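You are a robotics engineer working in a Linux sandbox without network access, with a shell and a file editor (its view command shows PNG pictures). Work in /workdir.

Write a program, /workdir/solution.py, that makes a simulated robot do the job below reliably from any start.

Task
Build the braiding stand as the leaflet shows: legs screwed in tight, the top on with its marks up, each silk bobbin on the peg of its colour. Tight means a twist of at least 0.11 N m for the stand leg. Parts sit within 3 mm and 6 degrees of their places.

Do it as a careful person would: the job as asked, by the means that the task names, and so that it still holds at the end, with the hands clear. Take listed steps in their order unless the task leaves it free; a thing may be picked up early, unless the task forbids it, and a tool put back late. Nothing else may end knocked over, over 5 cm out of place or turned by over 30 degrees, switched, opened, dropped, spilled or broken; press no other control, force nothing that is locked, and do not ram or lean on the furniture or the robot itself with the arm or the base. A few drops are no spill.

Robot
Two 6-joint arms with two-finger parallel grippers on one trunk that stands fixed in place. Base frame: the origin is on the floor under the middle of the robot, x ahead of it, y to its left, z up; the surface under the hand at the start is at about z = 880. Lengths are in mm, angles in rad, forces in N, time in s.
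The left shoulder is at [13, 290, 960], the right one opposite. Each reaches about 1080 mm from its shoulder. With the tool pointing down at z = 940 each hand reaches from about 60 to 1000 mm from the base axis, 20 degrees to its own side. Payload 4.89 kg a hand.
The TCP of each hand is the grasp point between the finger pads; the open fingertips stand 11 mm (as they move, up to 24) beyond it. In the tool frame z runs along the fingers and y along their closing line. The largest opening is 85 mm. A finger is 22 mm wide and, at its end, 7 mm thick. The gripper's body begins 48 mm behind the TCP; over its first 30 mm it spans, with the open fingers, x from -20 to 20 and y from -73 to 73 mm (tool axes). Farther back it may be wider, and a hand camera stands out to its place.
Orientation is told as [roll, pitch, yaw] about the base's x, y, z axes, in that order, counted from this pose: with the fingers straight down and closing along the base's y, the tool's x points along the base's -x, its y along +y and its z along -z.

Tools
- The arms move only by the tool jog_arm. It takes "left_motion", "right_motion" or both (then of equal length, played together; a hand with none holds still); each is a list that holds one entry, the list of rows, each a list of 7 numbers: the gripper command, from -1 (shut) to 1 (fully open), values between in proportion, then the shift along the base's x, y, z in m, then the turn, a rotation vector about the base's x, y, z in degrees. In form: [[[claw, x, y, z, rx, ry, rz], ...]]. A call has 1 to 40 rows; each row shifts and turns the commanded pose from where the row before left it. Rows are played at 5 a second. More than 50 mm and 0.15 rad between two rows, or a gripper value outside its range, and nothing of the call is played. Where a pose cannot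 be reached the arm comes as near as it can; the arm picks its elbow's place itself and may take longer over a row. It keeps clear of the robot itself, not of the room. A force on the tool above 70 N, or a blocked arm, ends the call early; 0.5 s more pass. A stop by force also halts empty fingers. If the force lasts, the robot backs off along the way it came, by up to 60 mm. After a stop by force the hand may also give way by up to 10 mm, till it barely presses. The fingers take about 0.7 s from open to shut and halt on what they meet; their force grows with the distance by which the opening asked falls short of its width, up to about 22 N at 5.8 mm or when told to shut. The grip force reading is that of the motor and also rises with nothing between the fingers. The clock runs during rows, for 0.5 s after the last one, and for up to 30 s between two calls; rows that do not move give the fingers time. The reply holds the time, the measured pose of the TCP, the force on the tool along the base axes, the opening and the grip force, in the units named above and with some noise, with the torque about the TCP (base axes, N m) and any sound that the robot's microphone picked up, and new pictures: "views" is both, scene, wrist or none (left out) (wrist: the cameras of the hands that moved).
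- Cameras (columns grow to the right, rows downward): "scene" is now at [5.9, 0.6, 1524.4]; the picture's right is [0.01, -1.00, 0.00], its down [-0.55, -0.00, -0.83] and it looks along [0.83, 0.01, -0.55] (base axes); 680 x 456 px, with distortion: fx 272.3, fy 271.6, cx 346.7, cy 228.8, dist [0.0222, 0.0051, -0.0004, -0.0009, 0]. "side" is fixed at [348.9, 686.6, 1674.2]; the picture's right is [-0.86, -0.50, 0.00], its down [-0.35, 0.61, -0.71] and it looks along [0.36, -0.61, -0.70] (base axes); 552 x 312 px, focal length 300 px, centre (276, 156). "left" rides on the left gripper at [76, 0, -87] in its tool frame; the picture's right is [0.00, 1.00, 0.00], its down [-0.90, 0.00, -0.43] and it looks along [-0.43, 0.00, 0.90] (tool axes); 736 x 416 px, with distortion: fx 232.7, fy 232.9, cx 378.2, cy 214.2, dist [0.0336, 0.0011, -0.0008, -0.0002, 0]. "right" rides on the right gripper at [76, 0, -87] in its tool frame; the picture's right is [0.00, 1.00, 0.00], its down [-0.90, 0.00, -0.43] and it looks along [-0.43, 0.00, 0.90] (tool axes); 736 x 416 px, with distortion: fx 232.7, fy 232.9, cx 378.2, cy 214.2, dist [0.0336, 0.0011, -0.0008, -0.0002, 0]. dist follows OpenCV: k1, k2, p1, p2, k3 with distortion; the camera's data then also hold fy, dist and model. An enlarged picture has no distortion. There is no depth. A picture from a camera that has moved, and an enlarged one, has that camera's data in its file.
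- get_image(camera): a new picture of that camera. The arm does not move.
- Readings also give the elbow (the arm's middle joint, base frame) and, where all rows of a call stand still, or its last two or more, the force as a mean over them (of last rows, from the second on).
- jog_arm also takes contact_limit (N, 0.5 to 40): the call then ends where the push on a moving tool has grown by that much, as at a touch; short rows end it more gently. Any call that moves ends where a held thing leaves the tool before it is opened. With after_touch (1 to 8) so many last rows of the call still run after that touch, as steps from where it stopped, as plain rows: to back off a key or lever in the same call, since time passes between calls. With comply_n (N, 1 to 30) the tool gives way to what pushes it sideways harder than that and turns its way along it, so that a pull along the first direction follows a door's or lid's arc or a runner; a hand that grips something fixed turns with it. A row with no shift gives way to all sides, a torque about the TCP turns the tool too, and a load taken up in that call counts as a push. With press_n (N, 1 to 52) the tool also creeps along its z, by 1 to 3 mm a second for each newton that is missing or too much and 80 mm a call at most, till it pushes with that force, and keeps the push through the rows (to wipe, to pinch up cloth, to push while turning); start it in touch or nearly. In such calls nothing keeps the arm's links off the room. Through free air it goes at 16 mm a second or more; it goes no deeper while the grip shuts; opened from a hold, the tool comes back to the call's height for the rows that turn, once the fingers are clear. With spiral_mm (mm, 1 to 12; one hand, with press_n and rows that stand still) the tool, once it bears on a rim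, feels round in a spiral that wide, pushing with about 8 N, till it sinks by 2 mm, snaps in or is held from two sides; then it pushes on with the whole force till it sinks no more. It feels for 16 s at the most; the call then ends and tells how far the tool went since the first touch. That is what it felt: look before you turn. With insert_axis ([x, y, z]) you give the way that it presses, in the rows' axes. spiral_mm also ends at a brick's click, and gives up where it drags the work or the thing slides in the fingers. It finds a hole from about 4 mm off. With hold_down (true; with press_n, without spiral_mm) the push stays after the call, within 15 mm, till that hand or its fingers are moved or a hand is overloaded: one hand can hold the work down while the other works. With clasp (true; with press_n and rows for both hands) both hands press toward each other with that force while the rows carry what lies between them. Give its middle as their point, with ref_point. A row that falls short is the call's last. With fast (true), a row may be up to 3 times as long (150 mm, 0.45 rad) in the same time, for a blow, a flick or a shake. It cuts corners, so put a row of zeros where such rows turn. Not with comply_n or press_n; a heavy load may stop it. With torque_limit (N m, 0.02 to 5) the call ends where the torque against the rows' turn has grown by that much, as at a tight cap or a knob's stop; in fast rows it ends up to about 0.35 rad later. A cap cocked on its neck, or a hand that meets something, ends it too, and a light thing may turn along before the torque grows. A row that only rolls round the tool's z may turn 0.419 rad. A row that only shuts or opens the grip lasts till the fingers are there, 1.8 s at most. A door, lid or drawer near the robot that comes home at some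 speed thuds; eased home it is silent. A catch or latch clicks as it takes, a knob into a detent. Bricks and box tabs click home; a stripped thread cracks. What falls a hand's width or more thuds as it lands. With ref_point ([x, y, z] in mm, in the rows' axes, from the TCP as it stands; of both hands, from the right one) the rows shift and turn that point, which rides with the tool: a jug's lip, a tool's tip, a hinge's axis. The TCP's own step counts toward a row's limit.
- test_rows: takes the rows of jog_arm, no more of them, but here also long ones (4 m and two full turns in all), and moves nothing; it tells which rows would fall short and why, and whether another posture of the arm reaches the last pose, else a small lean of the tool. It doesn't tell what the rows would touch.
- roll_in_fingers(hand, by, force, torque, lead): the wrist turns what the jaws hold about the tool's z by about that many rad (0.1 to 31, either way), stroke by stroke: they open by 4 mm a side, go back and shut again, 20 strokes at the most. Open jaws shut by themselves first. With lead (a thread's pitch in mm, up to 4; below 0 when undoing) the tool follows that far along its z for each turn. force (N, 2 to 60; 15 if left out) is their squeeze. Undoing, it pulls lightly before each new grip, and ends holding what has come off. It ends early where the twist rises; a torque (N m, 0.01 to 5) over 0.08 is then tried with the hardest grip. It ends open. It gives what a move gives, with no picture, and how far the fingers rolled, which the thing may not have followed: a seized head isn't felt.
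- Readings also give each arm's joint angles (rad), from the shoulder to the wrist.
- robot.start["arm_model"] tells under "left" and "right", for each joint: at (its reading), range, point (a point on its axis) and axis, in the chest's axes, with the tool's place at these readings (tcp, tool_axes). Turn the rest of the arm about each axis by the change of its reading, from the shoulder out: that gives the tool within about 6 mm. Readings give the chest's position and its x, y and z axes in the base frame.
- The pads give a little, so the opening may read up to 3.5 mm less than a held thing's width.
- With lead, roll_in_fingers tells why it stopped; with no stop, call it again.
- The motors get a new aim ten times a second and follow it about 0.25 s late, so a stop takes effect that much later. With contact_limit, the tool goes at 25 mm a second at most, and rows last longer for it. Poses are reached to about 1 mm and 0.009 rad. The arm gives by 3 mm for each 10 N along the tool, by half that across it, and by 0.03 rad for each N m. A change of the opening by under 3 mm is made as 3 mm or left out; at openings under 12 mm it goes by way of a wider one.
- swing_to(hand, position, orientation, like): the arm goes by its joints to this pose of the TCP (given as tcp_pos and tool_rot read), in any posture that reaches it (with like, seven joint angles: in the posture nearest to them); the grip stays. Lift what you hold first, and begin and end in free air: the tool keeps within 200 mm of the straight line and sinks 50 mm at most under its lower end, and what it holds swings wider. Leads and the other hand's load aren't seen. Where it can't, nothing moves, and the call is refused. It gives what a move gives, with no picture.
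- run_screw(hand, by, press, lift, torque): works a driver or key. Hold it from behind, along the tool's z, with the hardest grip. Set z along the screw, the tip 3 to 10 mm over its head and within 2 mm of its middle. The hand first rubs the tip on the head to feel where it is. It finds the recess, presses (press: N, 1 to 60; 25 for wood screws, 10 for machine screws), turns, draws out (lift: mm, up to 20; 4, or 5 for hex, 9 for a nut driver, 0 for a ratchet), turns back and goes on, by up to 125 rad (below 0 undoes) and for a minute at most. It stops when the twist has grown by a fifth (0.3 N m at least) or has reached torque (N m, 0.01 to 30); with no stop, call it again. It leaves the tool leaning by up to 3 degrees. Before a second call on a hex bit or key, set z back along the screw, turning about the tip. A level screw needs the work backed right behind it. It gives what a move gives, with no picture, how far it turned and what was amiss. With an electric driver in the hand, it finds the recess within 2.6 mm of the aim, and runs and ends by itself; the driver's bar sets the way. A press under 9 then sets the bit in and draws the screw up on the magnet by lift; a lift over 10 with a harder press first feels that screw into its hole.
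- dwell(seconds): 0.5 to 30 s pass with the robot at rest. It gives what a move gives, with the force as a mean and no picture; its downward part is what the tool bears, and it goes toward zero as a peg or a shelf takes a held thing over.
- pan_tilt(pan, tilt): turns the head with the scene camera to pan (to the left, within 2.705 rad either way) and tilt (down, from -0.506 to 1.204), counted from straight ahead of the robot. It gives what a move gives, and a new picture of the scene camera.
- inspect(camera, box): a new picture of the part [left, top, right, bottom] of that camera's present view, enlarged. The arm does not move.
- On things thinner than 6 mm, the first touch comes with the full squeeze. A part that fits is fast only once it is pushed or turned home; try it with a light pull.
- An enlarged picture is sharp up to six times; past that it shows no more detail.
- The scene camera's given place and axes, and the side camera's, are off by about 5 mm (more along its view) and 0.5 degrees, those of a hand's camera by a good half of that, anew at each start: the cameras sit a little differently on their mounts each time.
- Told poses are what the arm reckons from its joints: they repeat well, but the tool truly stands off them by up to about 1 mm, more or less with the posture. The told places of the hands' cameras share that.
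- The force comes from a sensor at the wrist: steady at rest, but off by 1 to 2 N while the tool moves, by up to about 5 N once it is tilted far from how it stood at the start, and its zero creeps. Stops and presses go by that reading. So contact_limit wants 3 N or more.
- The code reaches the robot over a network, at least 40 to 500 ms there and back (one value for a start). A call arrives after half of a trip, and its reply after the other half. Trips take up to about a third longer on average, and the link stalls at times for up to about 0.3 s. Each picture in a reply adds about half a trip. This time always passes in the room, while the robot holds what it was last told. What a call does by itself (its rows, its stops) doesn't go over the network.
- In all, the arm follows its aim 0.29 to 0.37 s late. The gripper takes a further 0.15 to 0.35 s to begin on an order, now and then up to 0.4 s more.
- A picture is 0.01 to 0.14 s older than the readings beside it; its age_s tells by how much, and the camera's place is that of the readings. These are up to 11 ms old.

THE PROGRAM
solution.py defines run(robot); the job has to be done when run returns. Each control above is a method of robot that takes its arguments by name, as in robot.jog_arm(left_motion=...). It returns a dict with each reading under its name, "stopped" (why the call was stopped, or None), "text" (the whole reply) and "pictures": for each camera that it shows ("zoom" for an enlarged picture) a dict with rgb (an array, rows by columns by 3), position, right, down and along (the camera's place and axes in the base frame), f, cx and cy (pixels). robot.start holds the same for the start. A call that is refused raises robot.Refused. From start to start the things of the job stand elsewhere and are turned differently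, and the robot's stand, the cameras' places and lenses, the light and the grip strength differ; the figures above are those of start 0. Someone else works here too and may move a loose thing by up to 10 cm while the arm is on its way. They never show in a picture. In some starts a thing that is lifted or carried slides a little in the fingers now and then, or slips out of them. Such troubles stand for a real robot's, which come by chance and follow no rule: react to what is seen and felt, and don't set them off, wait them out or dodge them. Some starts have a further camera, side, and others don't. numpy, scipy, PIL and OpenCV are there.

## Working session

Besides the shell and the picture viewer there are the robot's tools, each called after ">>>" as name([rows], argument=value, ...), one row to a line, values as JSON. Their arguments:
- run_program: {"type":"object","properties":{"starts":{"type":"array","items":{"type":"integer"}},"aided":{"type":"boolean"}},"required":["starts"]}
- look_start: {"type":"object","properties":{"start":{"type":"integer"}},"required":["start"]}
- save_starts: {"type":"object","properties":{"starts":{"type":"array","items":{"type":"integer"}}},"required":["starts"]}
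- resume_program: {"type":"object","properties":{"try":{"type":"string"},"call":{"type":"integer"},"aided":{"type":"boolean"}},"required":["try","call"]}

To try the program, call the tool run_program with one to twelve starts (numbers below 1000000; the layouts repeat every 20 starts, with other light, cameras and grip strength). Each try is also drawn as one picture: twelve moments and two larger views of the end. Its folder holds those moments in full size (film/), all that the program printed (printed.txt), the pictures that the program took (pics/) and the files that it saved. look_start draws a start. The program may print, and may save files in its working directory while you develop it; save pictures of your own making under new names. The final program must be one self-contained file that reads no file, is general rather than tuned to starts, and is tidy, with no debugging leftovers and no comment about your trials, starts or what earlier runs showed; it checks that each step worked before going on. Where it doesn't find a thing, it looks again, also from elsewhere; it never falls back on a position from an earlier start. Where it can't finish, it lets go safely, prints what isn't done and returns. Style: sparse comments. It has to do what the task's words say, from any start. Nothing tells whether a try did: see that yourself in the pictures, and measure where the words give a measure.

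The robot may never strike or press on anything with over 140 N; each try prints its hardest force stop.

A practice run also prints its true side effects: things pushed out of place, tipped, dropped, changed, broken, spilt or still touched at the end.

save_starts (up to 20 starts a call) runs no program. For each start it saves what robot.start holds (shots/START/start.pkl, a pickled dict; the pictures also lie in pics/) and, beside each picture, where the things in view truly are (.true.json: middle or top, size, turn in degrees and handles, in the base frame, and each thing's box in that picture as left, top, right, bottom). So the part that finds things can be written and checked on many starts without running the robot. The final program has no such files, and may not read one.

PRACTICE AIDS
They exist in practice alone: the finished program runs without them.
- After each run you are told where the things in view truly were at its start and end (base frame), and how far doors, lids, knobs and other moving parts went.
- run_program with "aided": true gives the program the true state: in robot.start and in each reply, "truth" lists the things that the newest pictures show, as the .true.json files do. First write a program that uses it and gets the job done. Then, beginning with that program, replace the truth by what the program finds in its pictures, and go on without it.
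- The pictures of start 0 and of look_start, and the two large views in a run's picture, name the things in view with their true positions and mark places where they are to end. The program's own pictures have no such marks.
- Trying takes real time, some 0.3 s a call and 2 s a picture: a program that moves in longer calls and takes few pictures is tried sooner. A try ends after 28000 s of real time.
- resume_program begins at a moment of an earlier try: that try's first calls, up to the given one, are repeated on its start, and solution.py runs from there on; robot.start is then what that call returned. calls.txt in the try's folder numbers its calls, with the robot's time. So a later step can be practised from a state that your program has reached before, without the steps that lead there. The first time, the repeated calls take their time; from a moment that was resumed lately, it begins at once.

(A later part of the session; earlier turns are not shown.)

```bash
cd /workdir && cat src/g_job.py
```

```text
# ---------------------------------------------------------------- the job

def seats_at(point, n=24):
    return [level(point, yaw) for yaw in circle(n)]


def squared(pose):
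    """A round part's pose turned about its axis so that its y is level."""
    across = np.cross(Z, pose.axis)
    if length(across) < 0.3:
        return pose
    return Pose(pose.t, np.transpose([np.cross(unit(across), pose.axis), unit(across), pose.axis]))


def apart(a, b):
    """Roughly how far a hand's parts lie apart in two poses."""
    return length(a.t - b.t) + 60 * length(rotvec(a.R @ b.R.T))


class Job(Bench):

    # choosing

    def place_costs(self, hand, part, t, R, spheres, goals):
        """For tool poses in the part's frame and for each goal: the cost of setting down, and the wrist's twist."""
        t = np.concatenate([goal(t) for goal in goals])
        R = np.concatenate([goal.R @ R for goal in goals])
        _, first, back = np.unique(np.round(np.c_[t * 3, R.reshape(-1, 9) * 200] + 0.123), axis=0,
                                   return_index=True, return_inverse=True)
        cost = hand.arm.strain(t[first], R[first], spheres, self.obstacles(part), self.clutter(), Z * part.hover)
        twist = hand.arm.solve(t[first], R[first])[1]
        if isinstance(part, Leg):
            cost += 3 * np.clip(-0.3 - twist, 0, None)
        return (values[back.ravel()].reshape(len(goals), -1) for values in (cost, twist))

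    def best_grasp(self, part, goals, kinds=None, source=None):
        """The hand, grasps and tool pose that best take the part to one of the goals; None if there are none."""
        source = source or part.pose
        source += Z * np.clip(self.floor(source(part.middle)) - part.bottom(source), 0, 2)
        source = source if part is self.top else squared(source)
        up, best, least = part.way_up(source), None, AWKWARD
        for hand in self.hands:
            for grasps in kinds or part.grasps:
                spheres = np.r_[hand_balls(grasps.opening), hand_balls(grasps.width)]
                t, R = source(grasps.t), source.R @ grasps.R
                twist = hand.arm.solve(t, R)[1]
                askew = np.abs(R[:, :, 1] @ up)
                cost = np.where(askew < 0.3, grasps.costs + 8 * askew + length(t - hand.aim.t) / 300, np.inf)
                cost += 0.3 * np.abs(twist - hand.arm.twist(hand.aim))
                fit = np.flatnonzero(cost < least)
                cost[fit] += hand.arm.strain(t[fit], R[fit], spheres, self.obstacles(part), self.clutter(), up * part.rise)
                fit = np.flatnonzero(cost < least)
                if len(fit):
                    more, twists = self.place_costs(hand, part, grasps.t[fit], grasps.R[fit], spheres, goals)
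                    total = cost[fit] + (more + 0.3 * np.abs(twists - twist[fit])).min(0)
                    if total.min() < least:
                        k, least = fit[total.argmin()], total.min()
                        best = hand, grasps, Pose(t[k], R[k])
        return best

    def best_seat(self, hand, host, seats):
        tool = hand.grip.inv()
        spheres = np.r_[hand_balls(hand.width), hand_balls(hand.width + 12)]
        cost, twist = self.place_costs(hand, hand.load, tool.t[None], tool.R[None], spheres,
                                       [host.pose @ seat for seat in seats])
        total = (cost + np.abs(twist - hand.arm.twist(hand.aim)))[:, 0]
        return seats[total.argmin()] if np.isfinite(total.min()) else None

    def possible(self, part, host, seats):
        hand = self.holder(part)
        return self.best_seat(hand, host, seats) if hand else self.best_grasp(part, [host.pose @ s for s in seats])

    def lay_bys(self, part):
        """Free places where the part can be set down to be taken anew, each with its seats; the best first."""
        upright = part is self.top or isinstance(part, Bobbin) and abs(part.pose.axis[2]) > 0.7
        rests, hand = [part.rests[0 if upright else 1]], self.holder(part)
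        if hand:
            fingertips = (placed(hand_balls(hand.width), hand.pose) @ [0, 0, 1, -1]).min()
            rests.append((part.pose.R, part.centre[2] - min(part.bottom(part.pose), fingertips - 2)))
        groups = [(self.board, [Pose([x, y, height] - R @ part.middle, R) for x in range(-90, 100, 45)
                                for y in range(-260, 360, 45)], True) for R, height in rests]
        if isinstance(part, Leg):
            groups = [(self.base, [Pose(hole + Z * Leg.loose_height) for hole in Base.holes], False),
                      (self.board, [Pose(slot) for slot in Board.slots], False)] + groups
        loose = [solid for other in self.loose if other.pose and other is not part for solid in other.obstacles()]
        fixed = self.base.obstacles() + self.board.obstacles()[1:] + self.leaflet.obstacles()
        for host, places, on_board in groups:
            for place in sorted(places, key=lambda place: length(host.pose(place.t) - part.pose.t)):
                centre = place(part.middle)
                seats = [level(centre, yaw) @ Pose(-centre) @ place @ end for end in part.ends for yaw in circle(24)]
                spheres = np.array([placed(part.balls, host.pose @ seat) for seat in seats])
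                free = gaps(spheres, loose + fixed * on_board).min(1, initial=50) > (40 if place.tilt > 1 else 25)
                if free.any() and length(host.pose(centre) - part.centre) > 20:
                    yield host, [seat for seat, usable in zip(seats, free) if usable]

    def shoves(self, part):
        """Ways to push the part along with shut fingers: each its cost, the hand, its first pose and the shift."""
        spheres, others = placed(part.balls, part.pose), self.obstacles(part) + self.clutter()
        needed = np.minimum(gaps(spheres[None], others), 1) - 2
        offsets, along = spheres[:, :3] - part.centre, np.arctan2(part.pose.axis[1], part.pose.axis[0])
        R = leaning(along + circle(16), (-45, -22, 0, 22, 45))
        for way in heading(along + circle(4 if part.pose.tilt > 1 else 12)):
            rear = np.where(np.abs(offsets @ np.cross(Z, way)) < 15, offsets @ way - spheres[:, 3], 0)
            tip = part.centre + way * (rear.min() - 18) + Z * (offsets[rear < rear.min() + 5, 2].mean() - 2)
            t = tip - 20 * R[:, :, 2]
            for far in (25, 50, 80):
                if (gaps(spheres + np.outer(np.linspace(0, far, 9), [*way, 0])[:, None], others) < needed).any():
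                    break
                for hand in self.hands:
                    cost = hand.arm.strain(t, R, hand_balls(0), self.obstacles(), self.clutter(), Z * 50)
                    cost += hand.arm.strain(t, R, hand_balls(0), self.obstacles(part), self.clutter(), way * (far + 8))
                    cost += 4 * np.abs(R[:, :, 0] @ way) + abs(far - 50) / 8
                    if cost.min() < AWKWARD:
                        yield cost.min(), hand, Pose(t[cost.argmin()], R[cost.argmin()]), way * far

    def best_shove(self, part):
        """The push, on the part or on a loose neighbour, that best frees it for a grasp; None if there is none."""
        spheres = placed(part.balls, part.pose)[None]
        near = [other for other in self.loose if other.pose and not other.done and gaps(spheres, other.obstacles()).min() < 45
                and not (isinstance(other, Leg) and other.pose.tilt < 0.2)]
        choices = sorted(((cost + 15 * (other is not part) - shift @ unit(other.centre - part.centre) / 4, other, *push, shift)
                          for other in near for cost, *push, shift in self.shoves(other)), key=lambda choice: choice[0])
        for _, other, hand, tool, shift in choices[:30]:
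            other.pose += shift
            freed = self.best_grasp(part, [part.pose])
            other.pose += -shift
            if freed:
                return other, hand, tool, shift
        return choices[0][1:] if choices else None

    # handling

    def make_room(self, part):
        choice = self.best_shove(part)
        if not choice:
            raise Trouble(f'no hand can get at the {part.name}')
        pushed, hand, tool, shift = choice
        self.move(hand, tool + Z * 50, 0)
        hand.fingers(0)
        if hand.lower(tool, 5) < 4:
            hand.play(hand.line(hand.aim, tool + shift + unit(shift) * 8, 4), contact_limit=6)
            hand.slide(hand.aim + -unit(shift) * 5)
        hand.slide(hand.aim + Z * 50)
        hand.fingers(44)
        pushed.pose += shift
        pushed.lose()
        self.find(pushed)

    def pick(self, part, goals, kinds=None):
        for _ in range(6):
            choice = self.best_grasp(part, goals, kinds)
            if not choice:
                raise Trouble(f'no hand can take the {part.name} where it is')
            hand, grasps, tool = choice
            before = part.pose
            self.move(hand, tool + part.way_up(before) * part.rise, grasps.opening)
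            self.sight(hand, part)
            change, up = swing(before.axis, part.pose.axis), part.way_up(part.pose)
            tool = Pose(part.centre + change @ (tool.t - before(part.middle)), change @ tool.R)
            turned = abs(wrap(part.pose.yaw - before.yaw, np.pi / 2)) if part is self.top else 0
            if apart(tool + up * part.rise, hand.aim) < 9 and turned < 0.1:
                break
        else:
            raise Trouble(f'the {part.name} does not stay where it is seen')
        if hand.lower(tool, 6, up=up) > 4:
            hand.slide(tool + up * part.rise)
            raise Trouble(f'something is in the way of the fingers at the {part.name}')
        before = part.centre
        view = hand.look(part.pose(part.balls[:, :3]), 15)
        if self.refit(part, [view], spread(2, 2, 0.02, 0.02), enough=0.55) and length(part.centre - before) > 5:
            raise Trouble(f'the {part.name} has moved')
        hand.fingers(0)
        if abs(hand.width + 1 - grasps.width) > 4:
            hand.fingers(grasps.opening)
            raise Trouble(f'the fingers missed the {part.name}')
        part.seat, part.grasp, part.taken_from = None, grasps, part.pose
        hand.hold(part)
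        return hand

    def sight_legs(self, hand, tool):
        """Looks at the legs' ends from beside the place where the top is to go, for it hides them there."""
        aside = np.sign(hand.grip.t[1]) * (abs(hand.grip.t[1]) + 90)
        pose = tool @ Pose([-55, aside, 0])
        if hand.arm.solve(pose.t[None], pose.R[None])[0][0] < 10:
            return False
        self.move(hand, pose)
        tenons = Tenons()
        view = hand.look(self.base.pose(Base.holes + tenons.middle), 22).without(placed(Top.balls, self.top.pose))
        pose, score = locate([view], tenons, self.base.pose, spread(3, 1, 0, 0.02))
        if score > 0.62:
            self.put(self.base, pose)
        return score > 0.62

    def set_down(self, hand, host, seats):
        """Brings the load into one of the seats of the base or the board, and keeps hold of it."""
        part, misses = hand.load, 0
        for attempt in range(8):
            seat = self.best_seat(hand, host, seats)
            if not seat:
                raise Trouble(f'the {part.name} is held so that it cannot be set down')
            above = host.pose @ seat @ hand.grip.inv() + Z * part.hover
            known = part is self.top and host is self.base and self.sight_legs(hand, above)
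            self.move(hand, host.pose @ seat @ hand.grip.inv() + Z * part.hover)
            self.sight_load(hand)
            if host is self.base and not known:
                self.sight_base([hand.look(host.pose(seat.t * [1, 1, 0]), 100)], max(0.4, 0.58 - 0.08 * attempt))
            elif host is self.board and isinstance(part, Leg):
                self.refit(host, [hand.look(host.pose(seat.t), 100)], spread(3, 0.5, 0, 0.005))
            tool = host.pose @ seat @ hand.grip.inv()
            if apart(tool + Z * part.hover, hand.aim) > 8:
                continue
            tool += heading(tool.yaw + 2.4 * (misses - 1)) * 0.55 * misses ** 0.5
            if abs(hand.lower(tool, part.force, 3)) < 2.5 or host is self.board:
                return seat
            misses += 1
            hand.slide(tool + Z * part.hover)
        raise Trouble(f'the {part.name} does not go into its place')

    def take(self, part, goals):
        """Picks the part up and lifts it clear; one that slides far at once is put back and taken anew."""
        for attempt in range(3):
            hand = self.pick(part, goals)
            hand.slide(hand.aim + Z * part.hover, 10)
            self.sight_load(hand)
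            risen = part.centre[2] - part.taken_from(part.middle)[2]
            if risen > part.hover - 10:
                break
            if attempt == 2 or hand.lower(hand.aim + -Z * risen, part.force) > 2.5:
                hand.slide(hand.aim + Z * (part.hover + part.taken_from(part.middle)[2] - part.centre[2]), 10)
                break
            self.let_go(hand, part)
        return hand

    def carry(self, part, host, seats):
        hand = self.holder(part) or self.take(part, [host.pose @ seat for seat in seats])
        return hand, self.set_down(hand, host, seats)

    def let_go(self, hand, part):
        hand.load = None
        hand.fingers(part.grasp.opening)
        hand.slide(hand.aim + Z * part.rise, 20)

    def by_way_of(self, part, seats):
        """A place to set the part down, if possible so that a new grasp takes it to one of the base's seats."""
        goals, places = [self.base.pose @ seat for seat in seats], []
        for host, interim in self.lay_bys(part):
            if self.possible(part, host, interim):
                places.append((host, interim))
                useful = [seat for seat in interim if self.best_grasp(part, goals, None, host.pose @ seat)]
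                if useful and self.possible(part, host, useful):
                    return host, useful
                if len(places) == 8:
                    break
        return places[0] if places else None

    def bring(self, part, seats):
        """Carries the part to one of the base's seats, by way of a new grasp where one won't do."""
        if not self.possible(part, self.base, seats):
            place = self.by_way_of(part, seats)
            if place:
                self.let_go(self.carry(part, *place)[0], part)
            elif self.holder(part):
                self.put_away()
            else:
                self.make_room(part)
        return self.carry(part, self.base, seats)

    # the legs

    def stroke(self, hand, leg, hole, angle, step):
        """Turns the gripped leg clockwise under a light push; True if the twist stopped it."""
        centre, angles = self.base.pose(hole), [0.0]
        while angles[-1] < angle - 0.01:
            slow = leg.screwed + angles[-1] + step > Leg.travel - 2
            angles.append(min(angle, angles[-1] + (0.11 if slow else step)))
        start, before = Pose(-centre) @ hand.aim, hand.arm.twist(hand.pose)
        stopped = hand.play([level(centre - Z * (1.5 + a * Leg.lead), -a) @ start for a in angles[:40]],
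                            torque_limit=0.17)
        leg.screwed += before - hand.arm.twist(hand.pose)
        leg.seat = Pose(hole + Z * max(0, Leg.loose_height - leg.screwed * Leg.lead))
        leg.pose = self.base.pose @ leg.seat
        return bool(stopped)

    def screw(self, hand, leg, hole):
        """Turns the leg in, stroke by stroke; True once it is tight."""
        hand.load, stops = None, 0
        self.stroke(hand, leg, hole, min(hand.arm.twist(hand.aim) + TWIST, 3), 0.14)
        for _ in range(12):
            hand.fingers(33)
            idle = hand.torque[2]
            twist = hand.arm.twist(hand.aim)
            back = max(0, min(2 * TWIST, max(Leg.travel + 2.5 - leg.screwed, 3)) - TWIST - twist)
            upright = Pose(leg.pose(Leg.in_line[0].t[0]), swing(hand.aim.axis, -Z) @ hand.aim.R)
            rows = int(abs(back) / 0.41) + 1
            hand.play(hand.line(hand.aim, upright, 10)
                      + [Pose(upright.t, turn(Z * back * k / rows) @ upright.R) for k in range(1, rows + 1)])
            hand.fingers(0)
            if abs(hand.width - 23.5) > 4:
                leg.lose()
                raise Trouble('the leg has left the fingers')
            stops = stops + 1 if self.stroke(hand, leg, hole, hand.arm.twist(hand.aim) + TWIST, 0.41) else 0
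            if stops > 1 or abs(hand.torque[2] - idle) > 0.145:
                return True
            if leg.screwed > Leg.travel + 8:
                break
        return False

    def fit_leg(self, hole):
        seats = seats_at(hole + Z * Leg.loose_height)
        spot = self.base.pose(hole)
        spare = [leg for leg in self.legs if not leg.done]
        if not any(leg.pose for leg in spare):
            self.find(spare[0])
        leg = min((leg for leg in spare if leg.pose),
                  key=lambda leg: (not self.holder(leg), length(leg.pose.t - spot) > 10 or leg.pose.tilt > 0.2,
                                   leg.attempts // 3, leg.pose.tilt < 0.2, length(leg.pose.t - spot)))
        leg.attempts += 1
        hand = None
        if self.holder(leg) or length(leg.pose.t - spot) > 10 or leg.pose.tilt > 0.2:
            hand, seat = self.bring(leg, seats)
            leg.screwed = 0.0
            if hand.grip.axis[2] > -0.99:
                self.let_go(hand, leg)
                hand = None
        hand = hand or self.pick(leg, [self.base.pose @ seat for seat in seats], Leg.in_line)
        tight = self.screw(hand, leg, hole)
        self.let_go(hand, leg)
        views = [hand.look(leg.pose(leg.balls[:, :3]), 25), hand.look(spot, 100)]
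        self.sight_base(views[1:])
        leg.seat = None
        if not self.refit(leg, views, spread(2, 3, 0.01), spread(6, 6, 0.1, 0.1)):
            leg.lose()
            raise Trouble('the leg is not seen in its hole')
        if not (tight and self.sits(leg, Pose(hole), 4 if abs(leg.screwed - Leg.travel) < 2 else 2.5)):
            leg.screwed = np.clip((Leg.loose_height - self.base.pose.local(leg.pose.t)[2]) / Leg.lead, 0, Leg.travel)
            raise Trouble('the leg is not screwed down')
        self.fix(leg, Pose(hole))

    # the top and the bobbins

    def sits(self, part, seat, tolerance=2.5):
        pose = self.base.pose @ seat
        return length(part.centre - pose(part.middle)) < tolerance and abs(part.pose.axis @ pose.axis) > 0.997

    def fix(self, part, seat):
        part.seat, part.pose, part.done = seat, self.base.pose @ seat, True

    def fit(self, part, seats):
        if not part.pose:
            self.find(part)
        if self.holder(part) or not self.sits(part, seats[0], 6):
            hand, seat = self.bring(part, seats)
            self.let_go(hand, part)
            self.sight(hand, part)
            if not self.sits(part, seat):
                raise Trouble(f'the {part.name} does not sit in its place')
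        self.fix(part, min(seats, key=lambda seat: apart(self.base.pose @ seat, part.pose)))

    def review(self):
        """Checks the top and the bobbins once more, with the hands clear."""
        view = self.tile(self.base.pose.t + Z * 70)
        for part in (self.top, *self.bobbins):
            if part.done:
                pose, score = locate([self.unblocked(view, part)], part, part.pose, spread(4, 3, 0.01), tries=3)
                if score < 0.55 or length(pose(part.middle) - part.centre) > 8:
                    part.lose()

    # the whole

    def retreat(self):
        """After trouble: an empty hand opens, and a hand that is low goes up."""
        for hand in self.hands:
            if not hand.load and hand.opening < 40:
                hand.fingers(max(44, hand.width + 14))
            if hand.aim.t[2] < 1110:
                hand.slide(hand.aim + Z * 50)

    def put_away(self):
        """Sets down whatever is held and parks the hands."""
        for hand in self.hands:
            part = hand.load
            if part:
                try:
                    self.set_down(hand, *next(place for place in self.lay_bys(part) if self.best_seat(hand, *place)))
                except (Trouble, StopIteration):
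                    hand.lower(Pose([*hand.aim.t[:2], self.mat], hand.aim.R), 5)
                self.let_go(hand, part)
        for hand in self.hands:
            self.park(hand)

    def persist(self, step, *arguments, attempts=7):
        """Carries out a step, anew after each trouble; False if it never works."""
        for attempt in range(attempts):
            try:
                if attempt:
                    self.retreat()
                if self.surveyed and not any(hand.load for hand in self.hands):
                    for part in (self.base, *self.loose):
                        if not part.pose and (part is self.base or not part.sought):
                            self.find(part)
                step(*arguments)
                return True
            except (Trouble, self.robot.Refused) as trouble:
                self.note(trouble)
        return False

    def note(self, trouble):
        print('Trouble:', trouble)

    def build(self):
        self.surveyed = False
        self.surveyed = self.persist(self.survey, attempts=3)
        if not self.surveyed:
            return
        holes = sorted(Base.holes, key=lambda hole: -self.base.pose(hole) @ (X + 2 * Y))
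        if not all(self.persist(self.fit_leg, hole) for hole in holes):
            return
        for _ in range(2):
            if not (self.top.done or self.persist(self.fit, self.top, seats_at(Z * 168.0, 4))):
                return
            for bobbin in sorted(self.bobbins, key=lambda bobbin: bobbin.pose.t[0] if bobbin.pose else np.inf):
                seats = [seat @ end for end in Bobbin.ends for seat in seats_at(Base.pegs[bobbin.colour] + Z * 20)]
                if not (bobbin.done or self.persist(self.fit, bobbin, seats)):
                    self.persist(self.put_away, attempts=2)
            self.persist(self.review, attempts=2)
            if all(part.done for part in self.loose):
                return


def run(robot):
    job = Job(robot)
    job.build()
    job.surveyed = False
    job.persist(job.put_away, attempts=3)
    left = [part.name for part in job.loose if not part.done]
    print('Not in place: ' + ', '.join(left) if left else 'The stand is built.')
```

```bash
cd /workdir && cat src/f_bench.py; cat devtail.py; cat ed.py build.sh mkdev.sh
```

```text
# ---------------------------------------------------------------- the work place

class Bench:
    """Knows where things are, finds them again and moves the hands among them."""

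    def __init__(self, robot):
        self.robot = robot
        self.hands = [Hand(robot, 'left'), Hand(robot, 'right')]
        self.scene = Camera(robot, 'scene')
        self.scene_eye = camera_pose(robot.start['pictures']['scene'])
        self.base, self.board, self.leaflet, self.top = Base(), Board(), Leaflet(), Top()
        self.legs = [Leg() for _ in Base.holes]
        self.bobbins = [Bobbin(colour) for colour in SILKS]
        self.loose = [*self.legs, self.top, *self.bobbins]

    @property
    def mat(self):
        return self.board.pose.t[2] if self.board.pose else 892.0

    def floor(self, points):
        """The height of what lies under these points."""
        heights = np.full(points.shape[:-1], self.mat - Board.thickness)
        for part, centre, half in ((self.board, 0 * Z, [148, 441]), (self.board, Board.rack, [22, 115]),
                                   (self.base, 0 * Z, [70, 130])):
            if part.pose:
                over = (np.abs(part.pose.local(points) - centre)[..., :2] < half).all(-1)
                heights = np.where(over, part.pose(centre)[2], heights)
        return heights

    def holder(self, part):
        return next((hand for hand in self.hands if hand.load is part), None)

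    def obstacles(self, but=None):
        table = Pose([1000, 0, self.mat - Board.thickness - 50]), np.array([700, 1200, 50.0])
        parts = [part for part in self.loose if part.pose and part is not but and not self.holder(part)
                 and not (but and not part.done and but.covers(part.centre))]
        return [table] + [solid for part in (self.board, self.leaflet, self.base, *parts) if part.pose
                          for solid in part.obstacles()]

    def clutter(self):
        """Beside and behind the board lie things that aren't known."""
        zones = [([0, 760, 0], [500, 300, 90.0]), ([0, -760, 0], [500, 300, 150.0]), ([470, 0, 0], [300, 500, 70.0])]
        return [(self.board.pose @ Pose(centre), np.array(half)) for centre, half in zones] if self.board.pose else []

    # moving

    def move(self, hand, goal, opening=None):
        for other in self.hands:
            if other is not hand and goal is not hand.rest:
                self.park(other)
        if opening is not None:
            hand.opening = opening
        spheres = hand_balls(max(hand.width, hand.opening))
        if hand.load:
            spheres = np.r_[spheres, placed(hand.load.balls, hand.grip)]
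        if length(goal.t - hand.aim.t) < 0.5 and length(rotvec(goal.R @ hand.aim.R.T)) < 0.005:
            poses = [goal]
        else:
            poses = hand.arm.route(hand.aim, goal, spheres, self.obstacles() + self.clutter(), bool(hand.load))
        if not poses:
            raise Trouble(f'no free way for the {hand.name} hand')
        stopped = hand.play(poses)
        if stopped or length(hand.pose.t - goal.t) > 5:
            raise Trouble(f'the {hand.name} hand fell short: {stopped}')

    def park(self, hand):
        if length(hand.aim.t - hand.rest.t) > 5:
            self.move(hand, hand.rest)

    def camera_poses(self, hand, target, R, distance):
        """Where the tool must be, turned in these ways, for its camera to look at target; and what each costs."""
        t = target - R @ (hand.eye.t + distance * SIGHT)
        spheres = hand_balls(max(hand.width, hand.opening)) + [0, 0, 0, 15]
        return t, hand.arm.strain(t, R, spheres, self.obstacles(), self.clutter(), 0 * Z)

    def point_camera(self, hand, target, R, distance):
        """Brings the hand's camera to look at target, if the hand fits there."""
        t, cost = self.camera_poses(hand, target, R[None], distance)
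        if np.isfinite(cost[0]):
            self.move(hand, Pose(t[0], R))
        return np.isfinite(cost[0])

    def vantage(self, part, target, distance, views=()):
        """Brings an empty hand to look at target from another side than these views; gives that hand, if any."""
        R = leaning(circle(16), (-45, -28, -10, 10, 25))
        rays = R @ SIGHT
        beams = carried(balls(np.outer(np.linspace(45, distance, 12), -SIGHT), 25), np.tile(target, (len(R), 1)), R)
        drawback = 6 * (1 + rays[:, 2]) - gaps(beams, self.obstacles(part), 0).sum(1) / 10
        for view in views:
            drawback += 30 * np.clip(0.65 - length(rays - unit(target - view.eye.t)), 0, 1)
        choices = []
        for hand in self.hands:
            t, cost = self.camera_poses(hand, target, R, distance)
            cost += drawback + length(t - hand.aim.t) / 250 + 0.6 * np.abs(hand.arm.solve(t, R)[1] - hand.arm.twist(hand.aim))
            if np.isfinite(cost.min()) and not hand.load:
                choices.append((cost.min(), hand, Pose(t[cost.argmin()], R[cost.argmin()])))
        if not choices:
            return None
        _, hand, pose = min(choices, key=lambda choice: choice[0])
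        self.move(hand, pose)
        return hand

    # seeing

    def unblocked(self, view, part, near=True):
        """The view without the other parts that may stand in front of this one."""
        spheres = np.concatenate([placed(other.balls, other.pose) for other in self.loose
                                  if other.pose and other is not part] + [np.zeros((0, 4))])
        if near and len(part.balls):
            lowest = part.pose(part.balls[:, :3])[:, 2].min() - 5
            within = length(spheres[:, :3] - view.eye.t) < length(part.centre - view.eye.t) + part.radius / 2
            spheres = spheres[within & (spheres[:, 2] > lowest)]
        elif isinstance(part, Leg):
            spheres = np.r_[spheres, placed(Board.balls, self.board.pose)]
        return view.without(spheres + [0, 0, 0, 2.5])

    def refit(self, part, views, *doubts, frame=None, enough=0.6):
        """Corrects the part's pose from these views, with one doubt after another until the fit is sure.
        False if it isn't seen near there."""
        views, best = [self.unblocked(view, part) for view in views], None
        for doubt in doubts:
            pose, score = locate(views, part, part.pose, doubt, frame)
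            if score > enough:
                best, enough = pose, score + 0.02
            if score > 0.8:
                break
        if best:
            self.put(part, best)
        return bool(best)

    def put(self, part, pose):
        part.pose, part.sought = pose, False
        hand = self.holder(part)
        if hand:
            hand.hold(part)
        if part is self.base:
            for other in self.loose:
                if other.seat:
                    other.pose = pose @ other.seat

    def plausible(self, part, pose, view):
        """Whether the part could be there: not behind the leaflet, and not deep in anything that is fixed."""
        if part is self.base or not self.leaflet.pose:
            return True
        fixed = [solid for other in (self.base, *self.legs) if other is self.base or other.done for solid in other.obstacles()]
        return not self.leaflet.hides(view.eye.t, pose(part.middle)) and gaps(placed(part.balls, pose)[None], fixed).min() > -15

    def fits_near(self, view, part, pose):
        """Poses with their scores for a part that shows in this place: flat on what is under it, or lying anyhow."""
        if part is self.base:
            yield locate([view], part, pose, spread(10, 2, 0, 0.15), tries=3)
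            return
        for guess in [pose @ turned for turned in part.lookalikes] if pose.tilt > 1 else [pose]:
            if guess.flat:
                yield locate([view], part, guess, spread(6, 2, 0, 0.15 * (guess.tilt > 1)), tries=3)
            for _ in range(2):
                frame = Pose(guess(part.middle), swing(Z, unit(view.eye.t - guess(part.middle))))
                guess, score = locate([view], part, guess, spread(6, 16, 0.28, 0.28), frame, tries=3)
                sunk = min(self.mat, self.floor(guess(part.middle))) - part.bottom(guess)
                yield guess, score - 0.06 - max(0, sunk - 4) / 100
                if not 0.3 < score < 0.8:
                    break

    def seek(self, part, views):
        """The best pose for a lost part in these views, with its score. A likely pose needs less evidence."""
        fits = [(None, 0)]
        for view in views:
            view = self.unblocked(view, part, near=False)
            if part.taken_from:
                pose, score = locate([view], part, part.taken_from, spread(3, 1, 0.01, 0.02))
                fits.append((pose, score + 0.05))
            for pose in detect(view, part, self.floor, self.mat, lambda pose: self.plausible(part, pose, view)):
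                fits += self.fits_near(view, part, pose)
        return max(fits, key=lambda fit: fit[1])

    def spot(self, part, views):
        """Places a lost part if it shows clearly in these views."""
        pose, score = self.seek(part, views)
        if score > 0.68:
            self.put(part, pose)
        return score > 0.68

    def confirm(self, part, lead, view):
        """Looks from two more sides at what may be the part, and places it if the views agree."""
        part.pose, views = lead, [view]
        try:
            for _ in range(2):
                hand = self.vantage(part, part.centre, 260, views)
                if hand:
                    views.append(hand.look(part.centre, part.radius + 25))
            views, fits = [self.unblocked(view, part) for view in views], []
        finally:
            part.pose = None
        for turned in part.lookalikes if lead.tilt > 1 else [Pose(0)]:
            fits.append(locate(views, part, lead @ turned, spread(12, 14, 0.2, 0.2)))
            fits.append(locate(views, part, fits[-1][0], spread(6, 6, 0.1, 0.1)))
        pose, score = max(fits, key=lambda fit: fit[1])
        if score > 0.62:
            self.put(part, pose)
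        return score > 0.62

    def tile(self, point):
        for hand in self.hands:
            self.park(hand)
        return self.scene.close(self.scene_eye, point, 170)

    def turn_head(self, point):
        offset = point - self.scene_eye.t
        reply = self.robot.pan_tilt(pan=float(np.arctan2(offset[1], offset[0])),
                                    tilt=float(np.arctan2(-offset[2], length(offset[:2]))))
        self.scene_eye = camera_pose(reply['pictures']['scene'])

    def outlooks(self, part):
        """Views of the table from one place after another, those close to where the part was last seen first."""
        for hand in self.hands:
            if length(hand.aim.t - hand.rest.t) > 5:
                yield hand.look()
        spots = [np.array([x, y, self.mat + 20]) for x in (450, 740) for y in (-450, -180, 90, 360, 630)]
        spots = sorted([part.last_seen, *spots], key=lambda spot: length(spot - part.last_seen))
        for spot in spots:
            yield self.tile(spot)
        for spot in spots:
            hand = self.vantage(part, spot, 340)
            if hand:
                yield hand.look()

    def find(self, part):
        """Searches until the part is found. Strong leads are followed at once, weak ones at the end."""
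        part.sought, leads = True, []
        for view in self.outlooks(part):
            pose, score = self.seek(part, [view])
            if score > 0.68 and part is self.base or score > 0.78 and pose.tilt < 0.04:
                return self.put(part, pose)
            if score > 0.68 and self.confirm(part, pose, view):
                return
            if 0.5 < score <= 0.68 and part is not self.base:
                leads.append((score, pose, view))
        if not any(self.confirm(part, *lead[1:]) for lead in sorted(leads, key=lambda lead: -lead[0])[:4]):
            raise Trouble(f'the {part.name} is nowhere to be seen')

    def sight(self, hand, part):
        """Measures a part that is expected before this hand's camera; one that isn't there is searched for."""
        first = spread(5, 2, part.wobble) if part.pose.tilt < 0.08 else spread(3, 1.5, 0.02, 0.04)
        if not self.refit(part, [hand.look(part.pose(part.balls[:, :3]), 25)], first, *[spread(6, 6, 0.1, 0.1)] * 2):
            part.lose()
            self.find(part)

    def sight_base(self, views, enough=0.58):
        if not (self.refit(self.base, views, spread(3, 0.7, 0, 0.02), enough=enough)
                or self.refit(self.base, views, spread(12, 1, 0, 0.12))):
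            self.base.lose()
            self.find(self.base)

    def sight_load(self, hand):
        """Measures how the load sits in the fingers now: as before, slid down, or turned as well."""
        part = hand.load
        frame = Pose(hand.pose.t, swing(hand.pose.axis, -Z) @ hand.pose.R)
        doubts = np.array([[1.5, 1, 2, 0.01, 0.02, 1], [1.5, 1, 14, 0.01, 0.02, 1], [5, 1.5, 10, 0.03, 0.15, 5]])
        doubts[:, 5] *= part.twisting
        if not (self.refit(part, [hand.look(part.pose(part.balls[:, :3]), 22)], *doubts, frame=frame)
                or self.refit(part, [hand.look()], *doubts, *2 * doubts[1:], *2 * doubts[1:], frame=frame, enough=0.52)):
            raise Trouble(f'the {part.name} is not seen in the fingers')

    # the first look

    def calibrate(self, hand):
        """Finds how the hand's camera sits, from the base as seen from three sides."""
        side, views = hand.arm.side, []
        for choices in ([(0, -15, 260), (0, -30, 280)], [(-1.75, 25, 230), (-1.75, 0, 260), (-1.75, -20, 280)],
                        [(0.5, 0, 230), (0.5, -20, 260)]):
            if any(self.point_camera(hand, self.base.pose.t, (level(0, side * yaw) @ slant(0, lean)).R, distance)
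                   for yaw, lean, distance in choices):
                views.append(self.unblocked(hand.look(self.base.pose.t, 125), self.base))
        fits = [locate([view], self.base, self.base.pose, spread(8, 5, 0, 0.03), tries=3) for view in views]
        if len(fits) < 2 or min(score for _, score in fits) < 0.5:
            raise Trouble(f'the {hand.name} camera does not see the base')
        guess = Pose(np.mean([pose.t for pose, _ in fits], 0), fits[0][0].R)
        doubt, frame = spread(8, 5, 0, 0.03), Pose(guess.t)
        change, support = match_edges(views, self.base, guess, doubt, frame, np.zeros(6), (8, 6, 4, 2, 1, 0.6),
                                      hand.camera.mount, spread(4, 4, 0.01, 0.01))
        if support < 0.6:
            hand.camera.mount[:] = 0
            raise Trouble(f'the views of the {hand.name} camera do not agree')
        self.put(self.base, Pose(*nudged(guess, frame, change)))

    def map_out(self, tiles, whole):
        """Places the board and the leaflet, and the parts that show at once."""
        base, board, leaflet = self.base, self.board, self.leaflet
        guess = board.pose or level(base.pose.t + [50, 30, 0])
        guess += Z * (base.pose.t[2] - Base.thickness - guess.t[2])
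        board.pose = locate(tiles + whole, board, guess, spread(8 if board.pose else 60, 0.2, 0, 0.06), tries=4)[0]
        leaflet.pose = locate(tiles + whole, leaflet, board.pose @ Pose([164, -150, -Board.thickness]),
                              np.array([3, 70, 0.5, 0, 0, 0.01]), tries=4)[0]
        for leg, slot in zip(self.legs, Board.slots):
            leg.pose = board.pose @ Pose(slot)
        for part in (self.top, *self.bobbins):
            if not (part.pose and self.refit(part, tiles, spread(6, 3, 0.15 * (part.pose.tilt > 0.1), 0.1))):
                part.lose()
                self.spot(part, tiles)

    def survey(self):
        for hand in self.hands:
            self.park(hand)
        self.turn_head(np.array([650, 80, 900.0]))
        whole = [self.scene.wide()]
        self.base.lose()
        if not self.spot(self.base, whole):
            self.find(self.base)
        tiles = [self.tile(self.base.pose.t + [100, y, 30]) for y in (300, 0, -300)]
        self.refit(self.base, tiles, spread(5, 2, 0, 0.05))
        self.map_out(tiles, whole)
        rough = self.base.pose
        for hand in self.hands:
            self.calibrate(hand)
        offset = self.base.pose.t - rough.t
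        if length(offset) > 25:
            raise Trouble('the base has moved')
        self.scene.mount[:3] += offset @ self.scene_eye.R
        for view in tiles + whole:
            view.correct(self.scene.mount)
        match_edges(tiles + whole, self.base, self.base.pose, spread(0.3, 0.3), self.base.pose, np.zeros(6),
                    (4, 2.5, 1.5, 1), self.scene.mount, spread(4, 6, 0.01, 0.01))
        for part in (self.board, self.top, *self.bobbins):
            if part.pose:
                part.pose += offset
        self.map_out(tiles, whole)


# ================================================================ development logging
import pickle, time, sys, traceback
np.set_printoptions(precision=2, suppress=True, linewidth=200)
LIMIT, CLOCK = 14, 1300
INJECT = True
_S = dict(truth=[], clock=0, n=0, out=None, job=None)
def say(*a):
    print('%4d %6.1f' % (_S['n'], _S['clock']), *a, file=_S['out'] or sys.stdout, flush=True)
class Logged:
    def __init__(s, robot):
        s.robot = robot; s.start = robot.start; s.Refused = robot.Refused; s.f = open('log.pkl', 'wb')
        s.dump('start', {}, robot.start)
    def dump(s, name, kw, r):
        pickle.dump(dict(n=_S['n'], name=name, kw=kw, at=time.time(), reply={k: (v if k != 'pictures' else {a: {x: y for x, y in b.items() if x != 'rgb'} for a, b in v.items()}) for k, v in r.items()}), s.f); s.f.flush()
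    def __getattr__(s, name):
        def call(**kw):
            _S['n'] += 1
            if _S['clock'] > CLOCK: raise RuntimeError('too long')
            if name == 'jog_arm' and _S.get('drop'):
                key = next(k for k in kw if k.endswith('_motion')); rows = [list(w) for w in kw[key][0]]; k, claw = _S.pop('drop'); k = int(k * len(rows))
                rows = (rows + [[-1, 0, 0, 0, 0, 0, 0]] * 4)[:min(40, k + 4)]
                for w in rows[max(0, min(k, 36) - 1):]: w[0] = claw
                say('INJECTED DROP at row', k, 'of', len(kw[key][0]))
                s.jog_arm(**{key: [rows]}); r = dict(s.jog_arm(**{key: [[[-1, 0, 0, 0, 0, 0, 0]] * 2]})); r['stopped'] = 'injected'
                return r
            try: r = getattr(s.robot, name)(**kw)
            except s.Refused as e:
                say('REFUSED', name, e); s.dump(name, kw, dict(refused=str(e))); raise
            s.dump(name, kw, r); seen(name, kw, r)
            return r
        return call
def seen(name, kw, r):
    _S['clock'] = r.get('clock', _S['clock'])
    t = r.get('truth')
    if t: _S['truth'] = t['things'] if isinstance(t, dict) else t
    if name == 'jog_arm':
        h = 'left' if 'left_motion' in kw else 'right'
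        ex = [l for l in r['text'].split('\n') if l and not l.startswith(('left_', 'right_', 'chest', 'head', 'clock', 'left j', 'right j', 'stopped'))]
        say('    jog', h[0], len(kw[h + '_motion'][0]), np.array(r[h + '_tcp_pos']), 'q%.2f' % r[h + '_joint angles'][6], 'F', np.array(r[h + '_force']), 'Tz', r[h + '_torque'][2], 'w', r[h + '_grip_width'], (r['stopped'] or '')[:90], str(ex)[:150] if ex else '')
def err(part, pose):
    name = {Top: 'round stand top', Bobbin: 'silk bobbin', Leg: 'stand leg', Base: 'braiding stand base', Tenons: 'braiding stand base'}.get(type(part))
    c = pose({Leg: Z * 78, Base: Z, Tenons: Z}.get(type(part), part.middle))
    ts = [t for t in _S['truth'] if t['name'] == name]
    s = '%s tilt %.1f yaw %.1f' % (c.round(1), np.degrees(pose.tilt), np.degrees(pose.yaw))
    if ts:
        t = min(ts, key=lambda t: length(t['centre'] - c)); s += ' ERR %s (tilt %s yaw %s)' % ((c - t['centre']).round(1), t['tilt'], t['yaw'])
    return s
_locate = locate
def locate(views, part, guess, doubt, *a, **k):
    pose, score = _locate(views, part, guess, doubt, *a, **k)
    say('      locate', part.name, '%.2f' % score, 'moved %.1f' % length(pose(part.middle) - guess(part.middle)), err(part, pose))
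    return pose, score
def _trace(cls, name):
    f = getattr(cls, name)
    def g(self, *a, **k):
        _S['job'] = self
        if name == 'note':
            _S['notes'] = _S.get('notes', 0) + 1
            if _S['notes'] > LIMIT: say('ABORT', *a); raise RuntimeError('too many troubles')
        say(' ' * (0 if name in ('fit', 'fit_leg', 'survey', 'note') else 2) + name.upper(), *[getattr(x, 'name', x) for x in a if isinstance(x, (Part, Hand, Exception, np.ndarray))])
        r = f(self, *a, **k)
        if name == 'calibrate': say('   mount', a[0].camera.mount * [1, 1, 1, 57.3, 57.3, 57.3], err(self.base, self.base.pose))
        if name in ('find', 'confirm'): say('   found', a[0].name, a[0].pose and err(a[0], a[0].pose))
        if name == 'pick': say('   picked', r.name, 'lean %.0f' % np.degrees(np.arccos(min(1, -r.pose.axis[2]))), 'grip', r.grip.t)
        if name == 'sight_load': say('   grip', a[0].grip.t, a[0].grip.axis)
        return r
    setattr(cls, name, g)
_move = Bench.move
def move(self, hand, goal, opening=None):
    part = hand.load
    if INJECT and part and length(goal.t - hand.aim.t) > 40:
        if 'rng' not in _S:
            _S['rng'] = np.random.default_rng(int(abs(self.robot.start['pictures']['left']['f']) * 1000) + int(self.robot.start['pictures']['scene']['rgb'].sum())); _S['drops'] = []; _S['legs'] = _S['rng'].integers(0, 3)
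        kind = type(part); n = _S['drops'].count(kind)
        if n < {Leg: _S['legs'], Top: 1, Bobbin: 2}[kind] and _S['rng'].uniform() < {Leg: 0.45, Top: 0.6, Bobbin: 0.4}[kind]:
            for other in self.hands:
                if other is not hand: self.park(other)
            _S['drops'].append(kind); _S['drop'] = _S['rng'].uniform(), (hand.width + 16) / 42.5 - 1
    return _move(self, hand, goal, opening)
Bench.move = move
_bring = Job.bring
def bring(self, part, seats):
    if INJECT and not self.holder(part) and part.pose.tilt > 1 and part.pose.tilt < 2.2 and part.taken_from and _S.get('shoves', 0) < 2 and _S['rng'].uniform() < 0.6:
        _S['shoves'] = _S.get('shoves', 0) + 1; say('FORCED SHOVE')
        if self.best_shove(part): self.make_room(part)
    return _bring(self, part, seats)
Job.bring = bring
_best = Job.best_shove
def best_shove(self, part):
    r = _best(self, part)
    say('   shove', r and (r[0].name, r[0].centre, r[1].name, r[2].t, r[2].axis, r[3]))
    return r
Job.best_shove = best_shove
for _n in 'make_room survey calibrate find confirm sight sight_base sight_load sight_legs take pick set_down screw let_go fit fit_leg review retreat put_away note'.split(): _trace(Job, _n)
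_run = run
def run(robot):
    _S['out'] = open('out.txt', 'w'); t0 = time.time()
    try: _run(Logged(robot))
    except Exception:
        say(traceback.format_exc()); print(traceback.format_exc()[-600:])
    print('clock', _S['clock'], 'calls', _S['n'], 'real %.0f' % (time.time() - t0))
def sub(f,a,b,n=1):
    s=open(f).read();assert s.count(a)>=1,(f,a);assert n==0 or s.count(a)==n,(f,a,s.count(a));open(f,'w').write(s.replace(a,b))
def between(f,a,b,new):
    s=open(f).read();i=s.index(a);j=s.index(b,i+1);open(f,'w').write(s[:i]+new+s[j:])
A,B,C,D,E,F,G=('src/'+n+'.py' for n in 'a_geo b_parts c_vision d_arm e_hand f_bench g_job'.split())
cat src/[a-z]_*.py > main.py
sh build.sh; cat main.py devtail.py > solution.py
```

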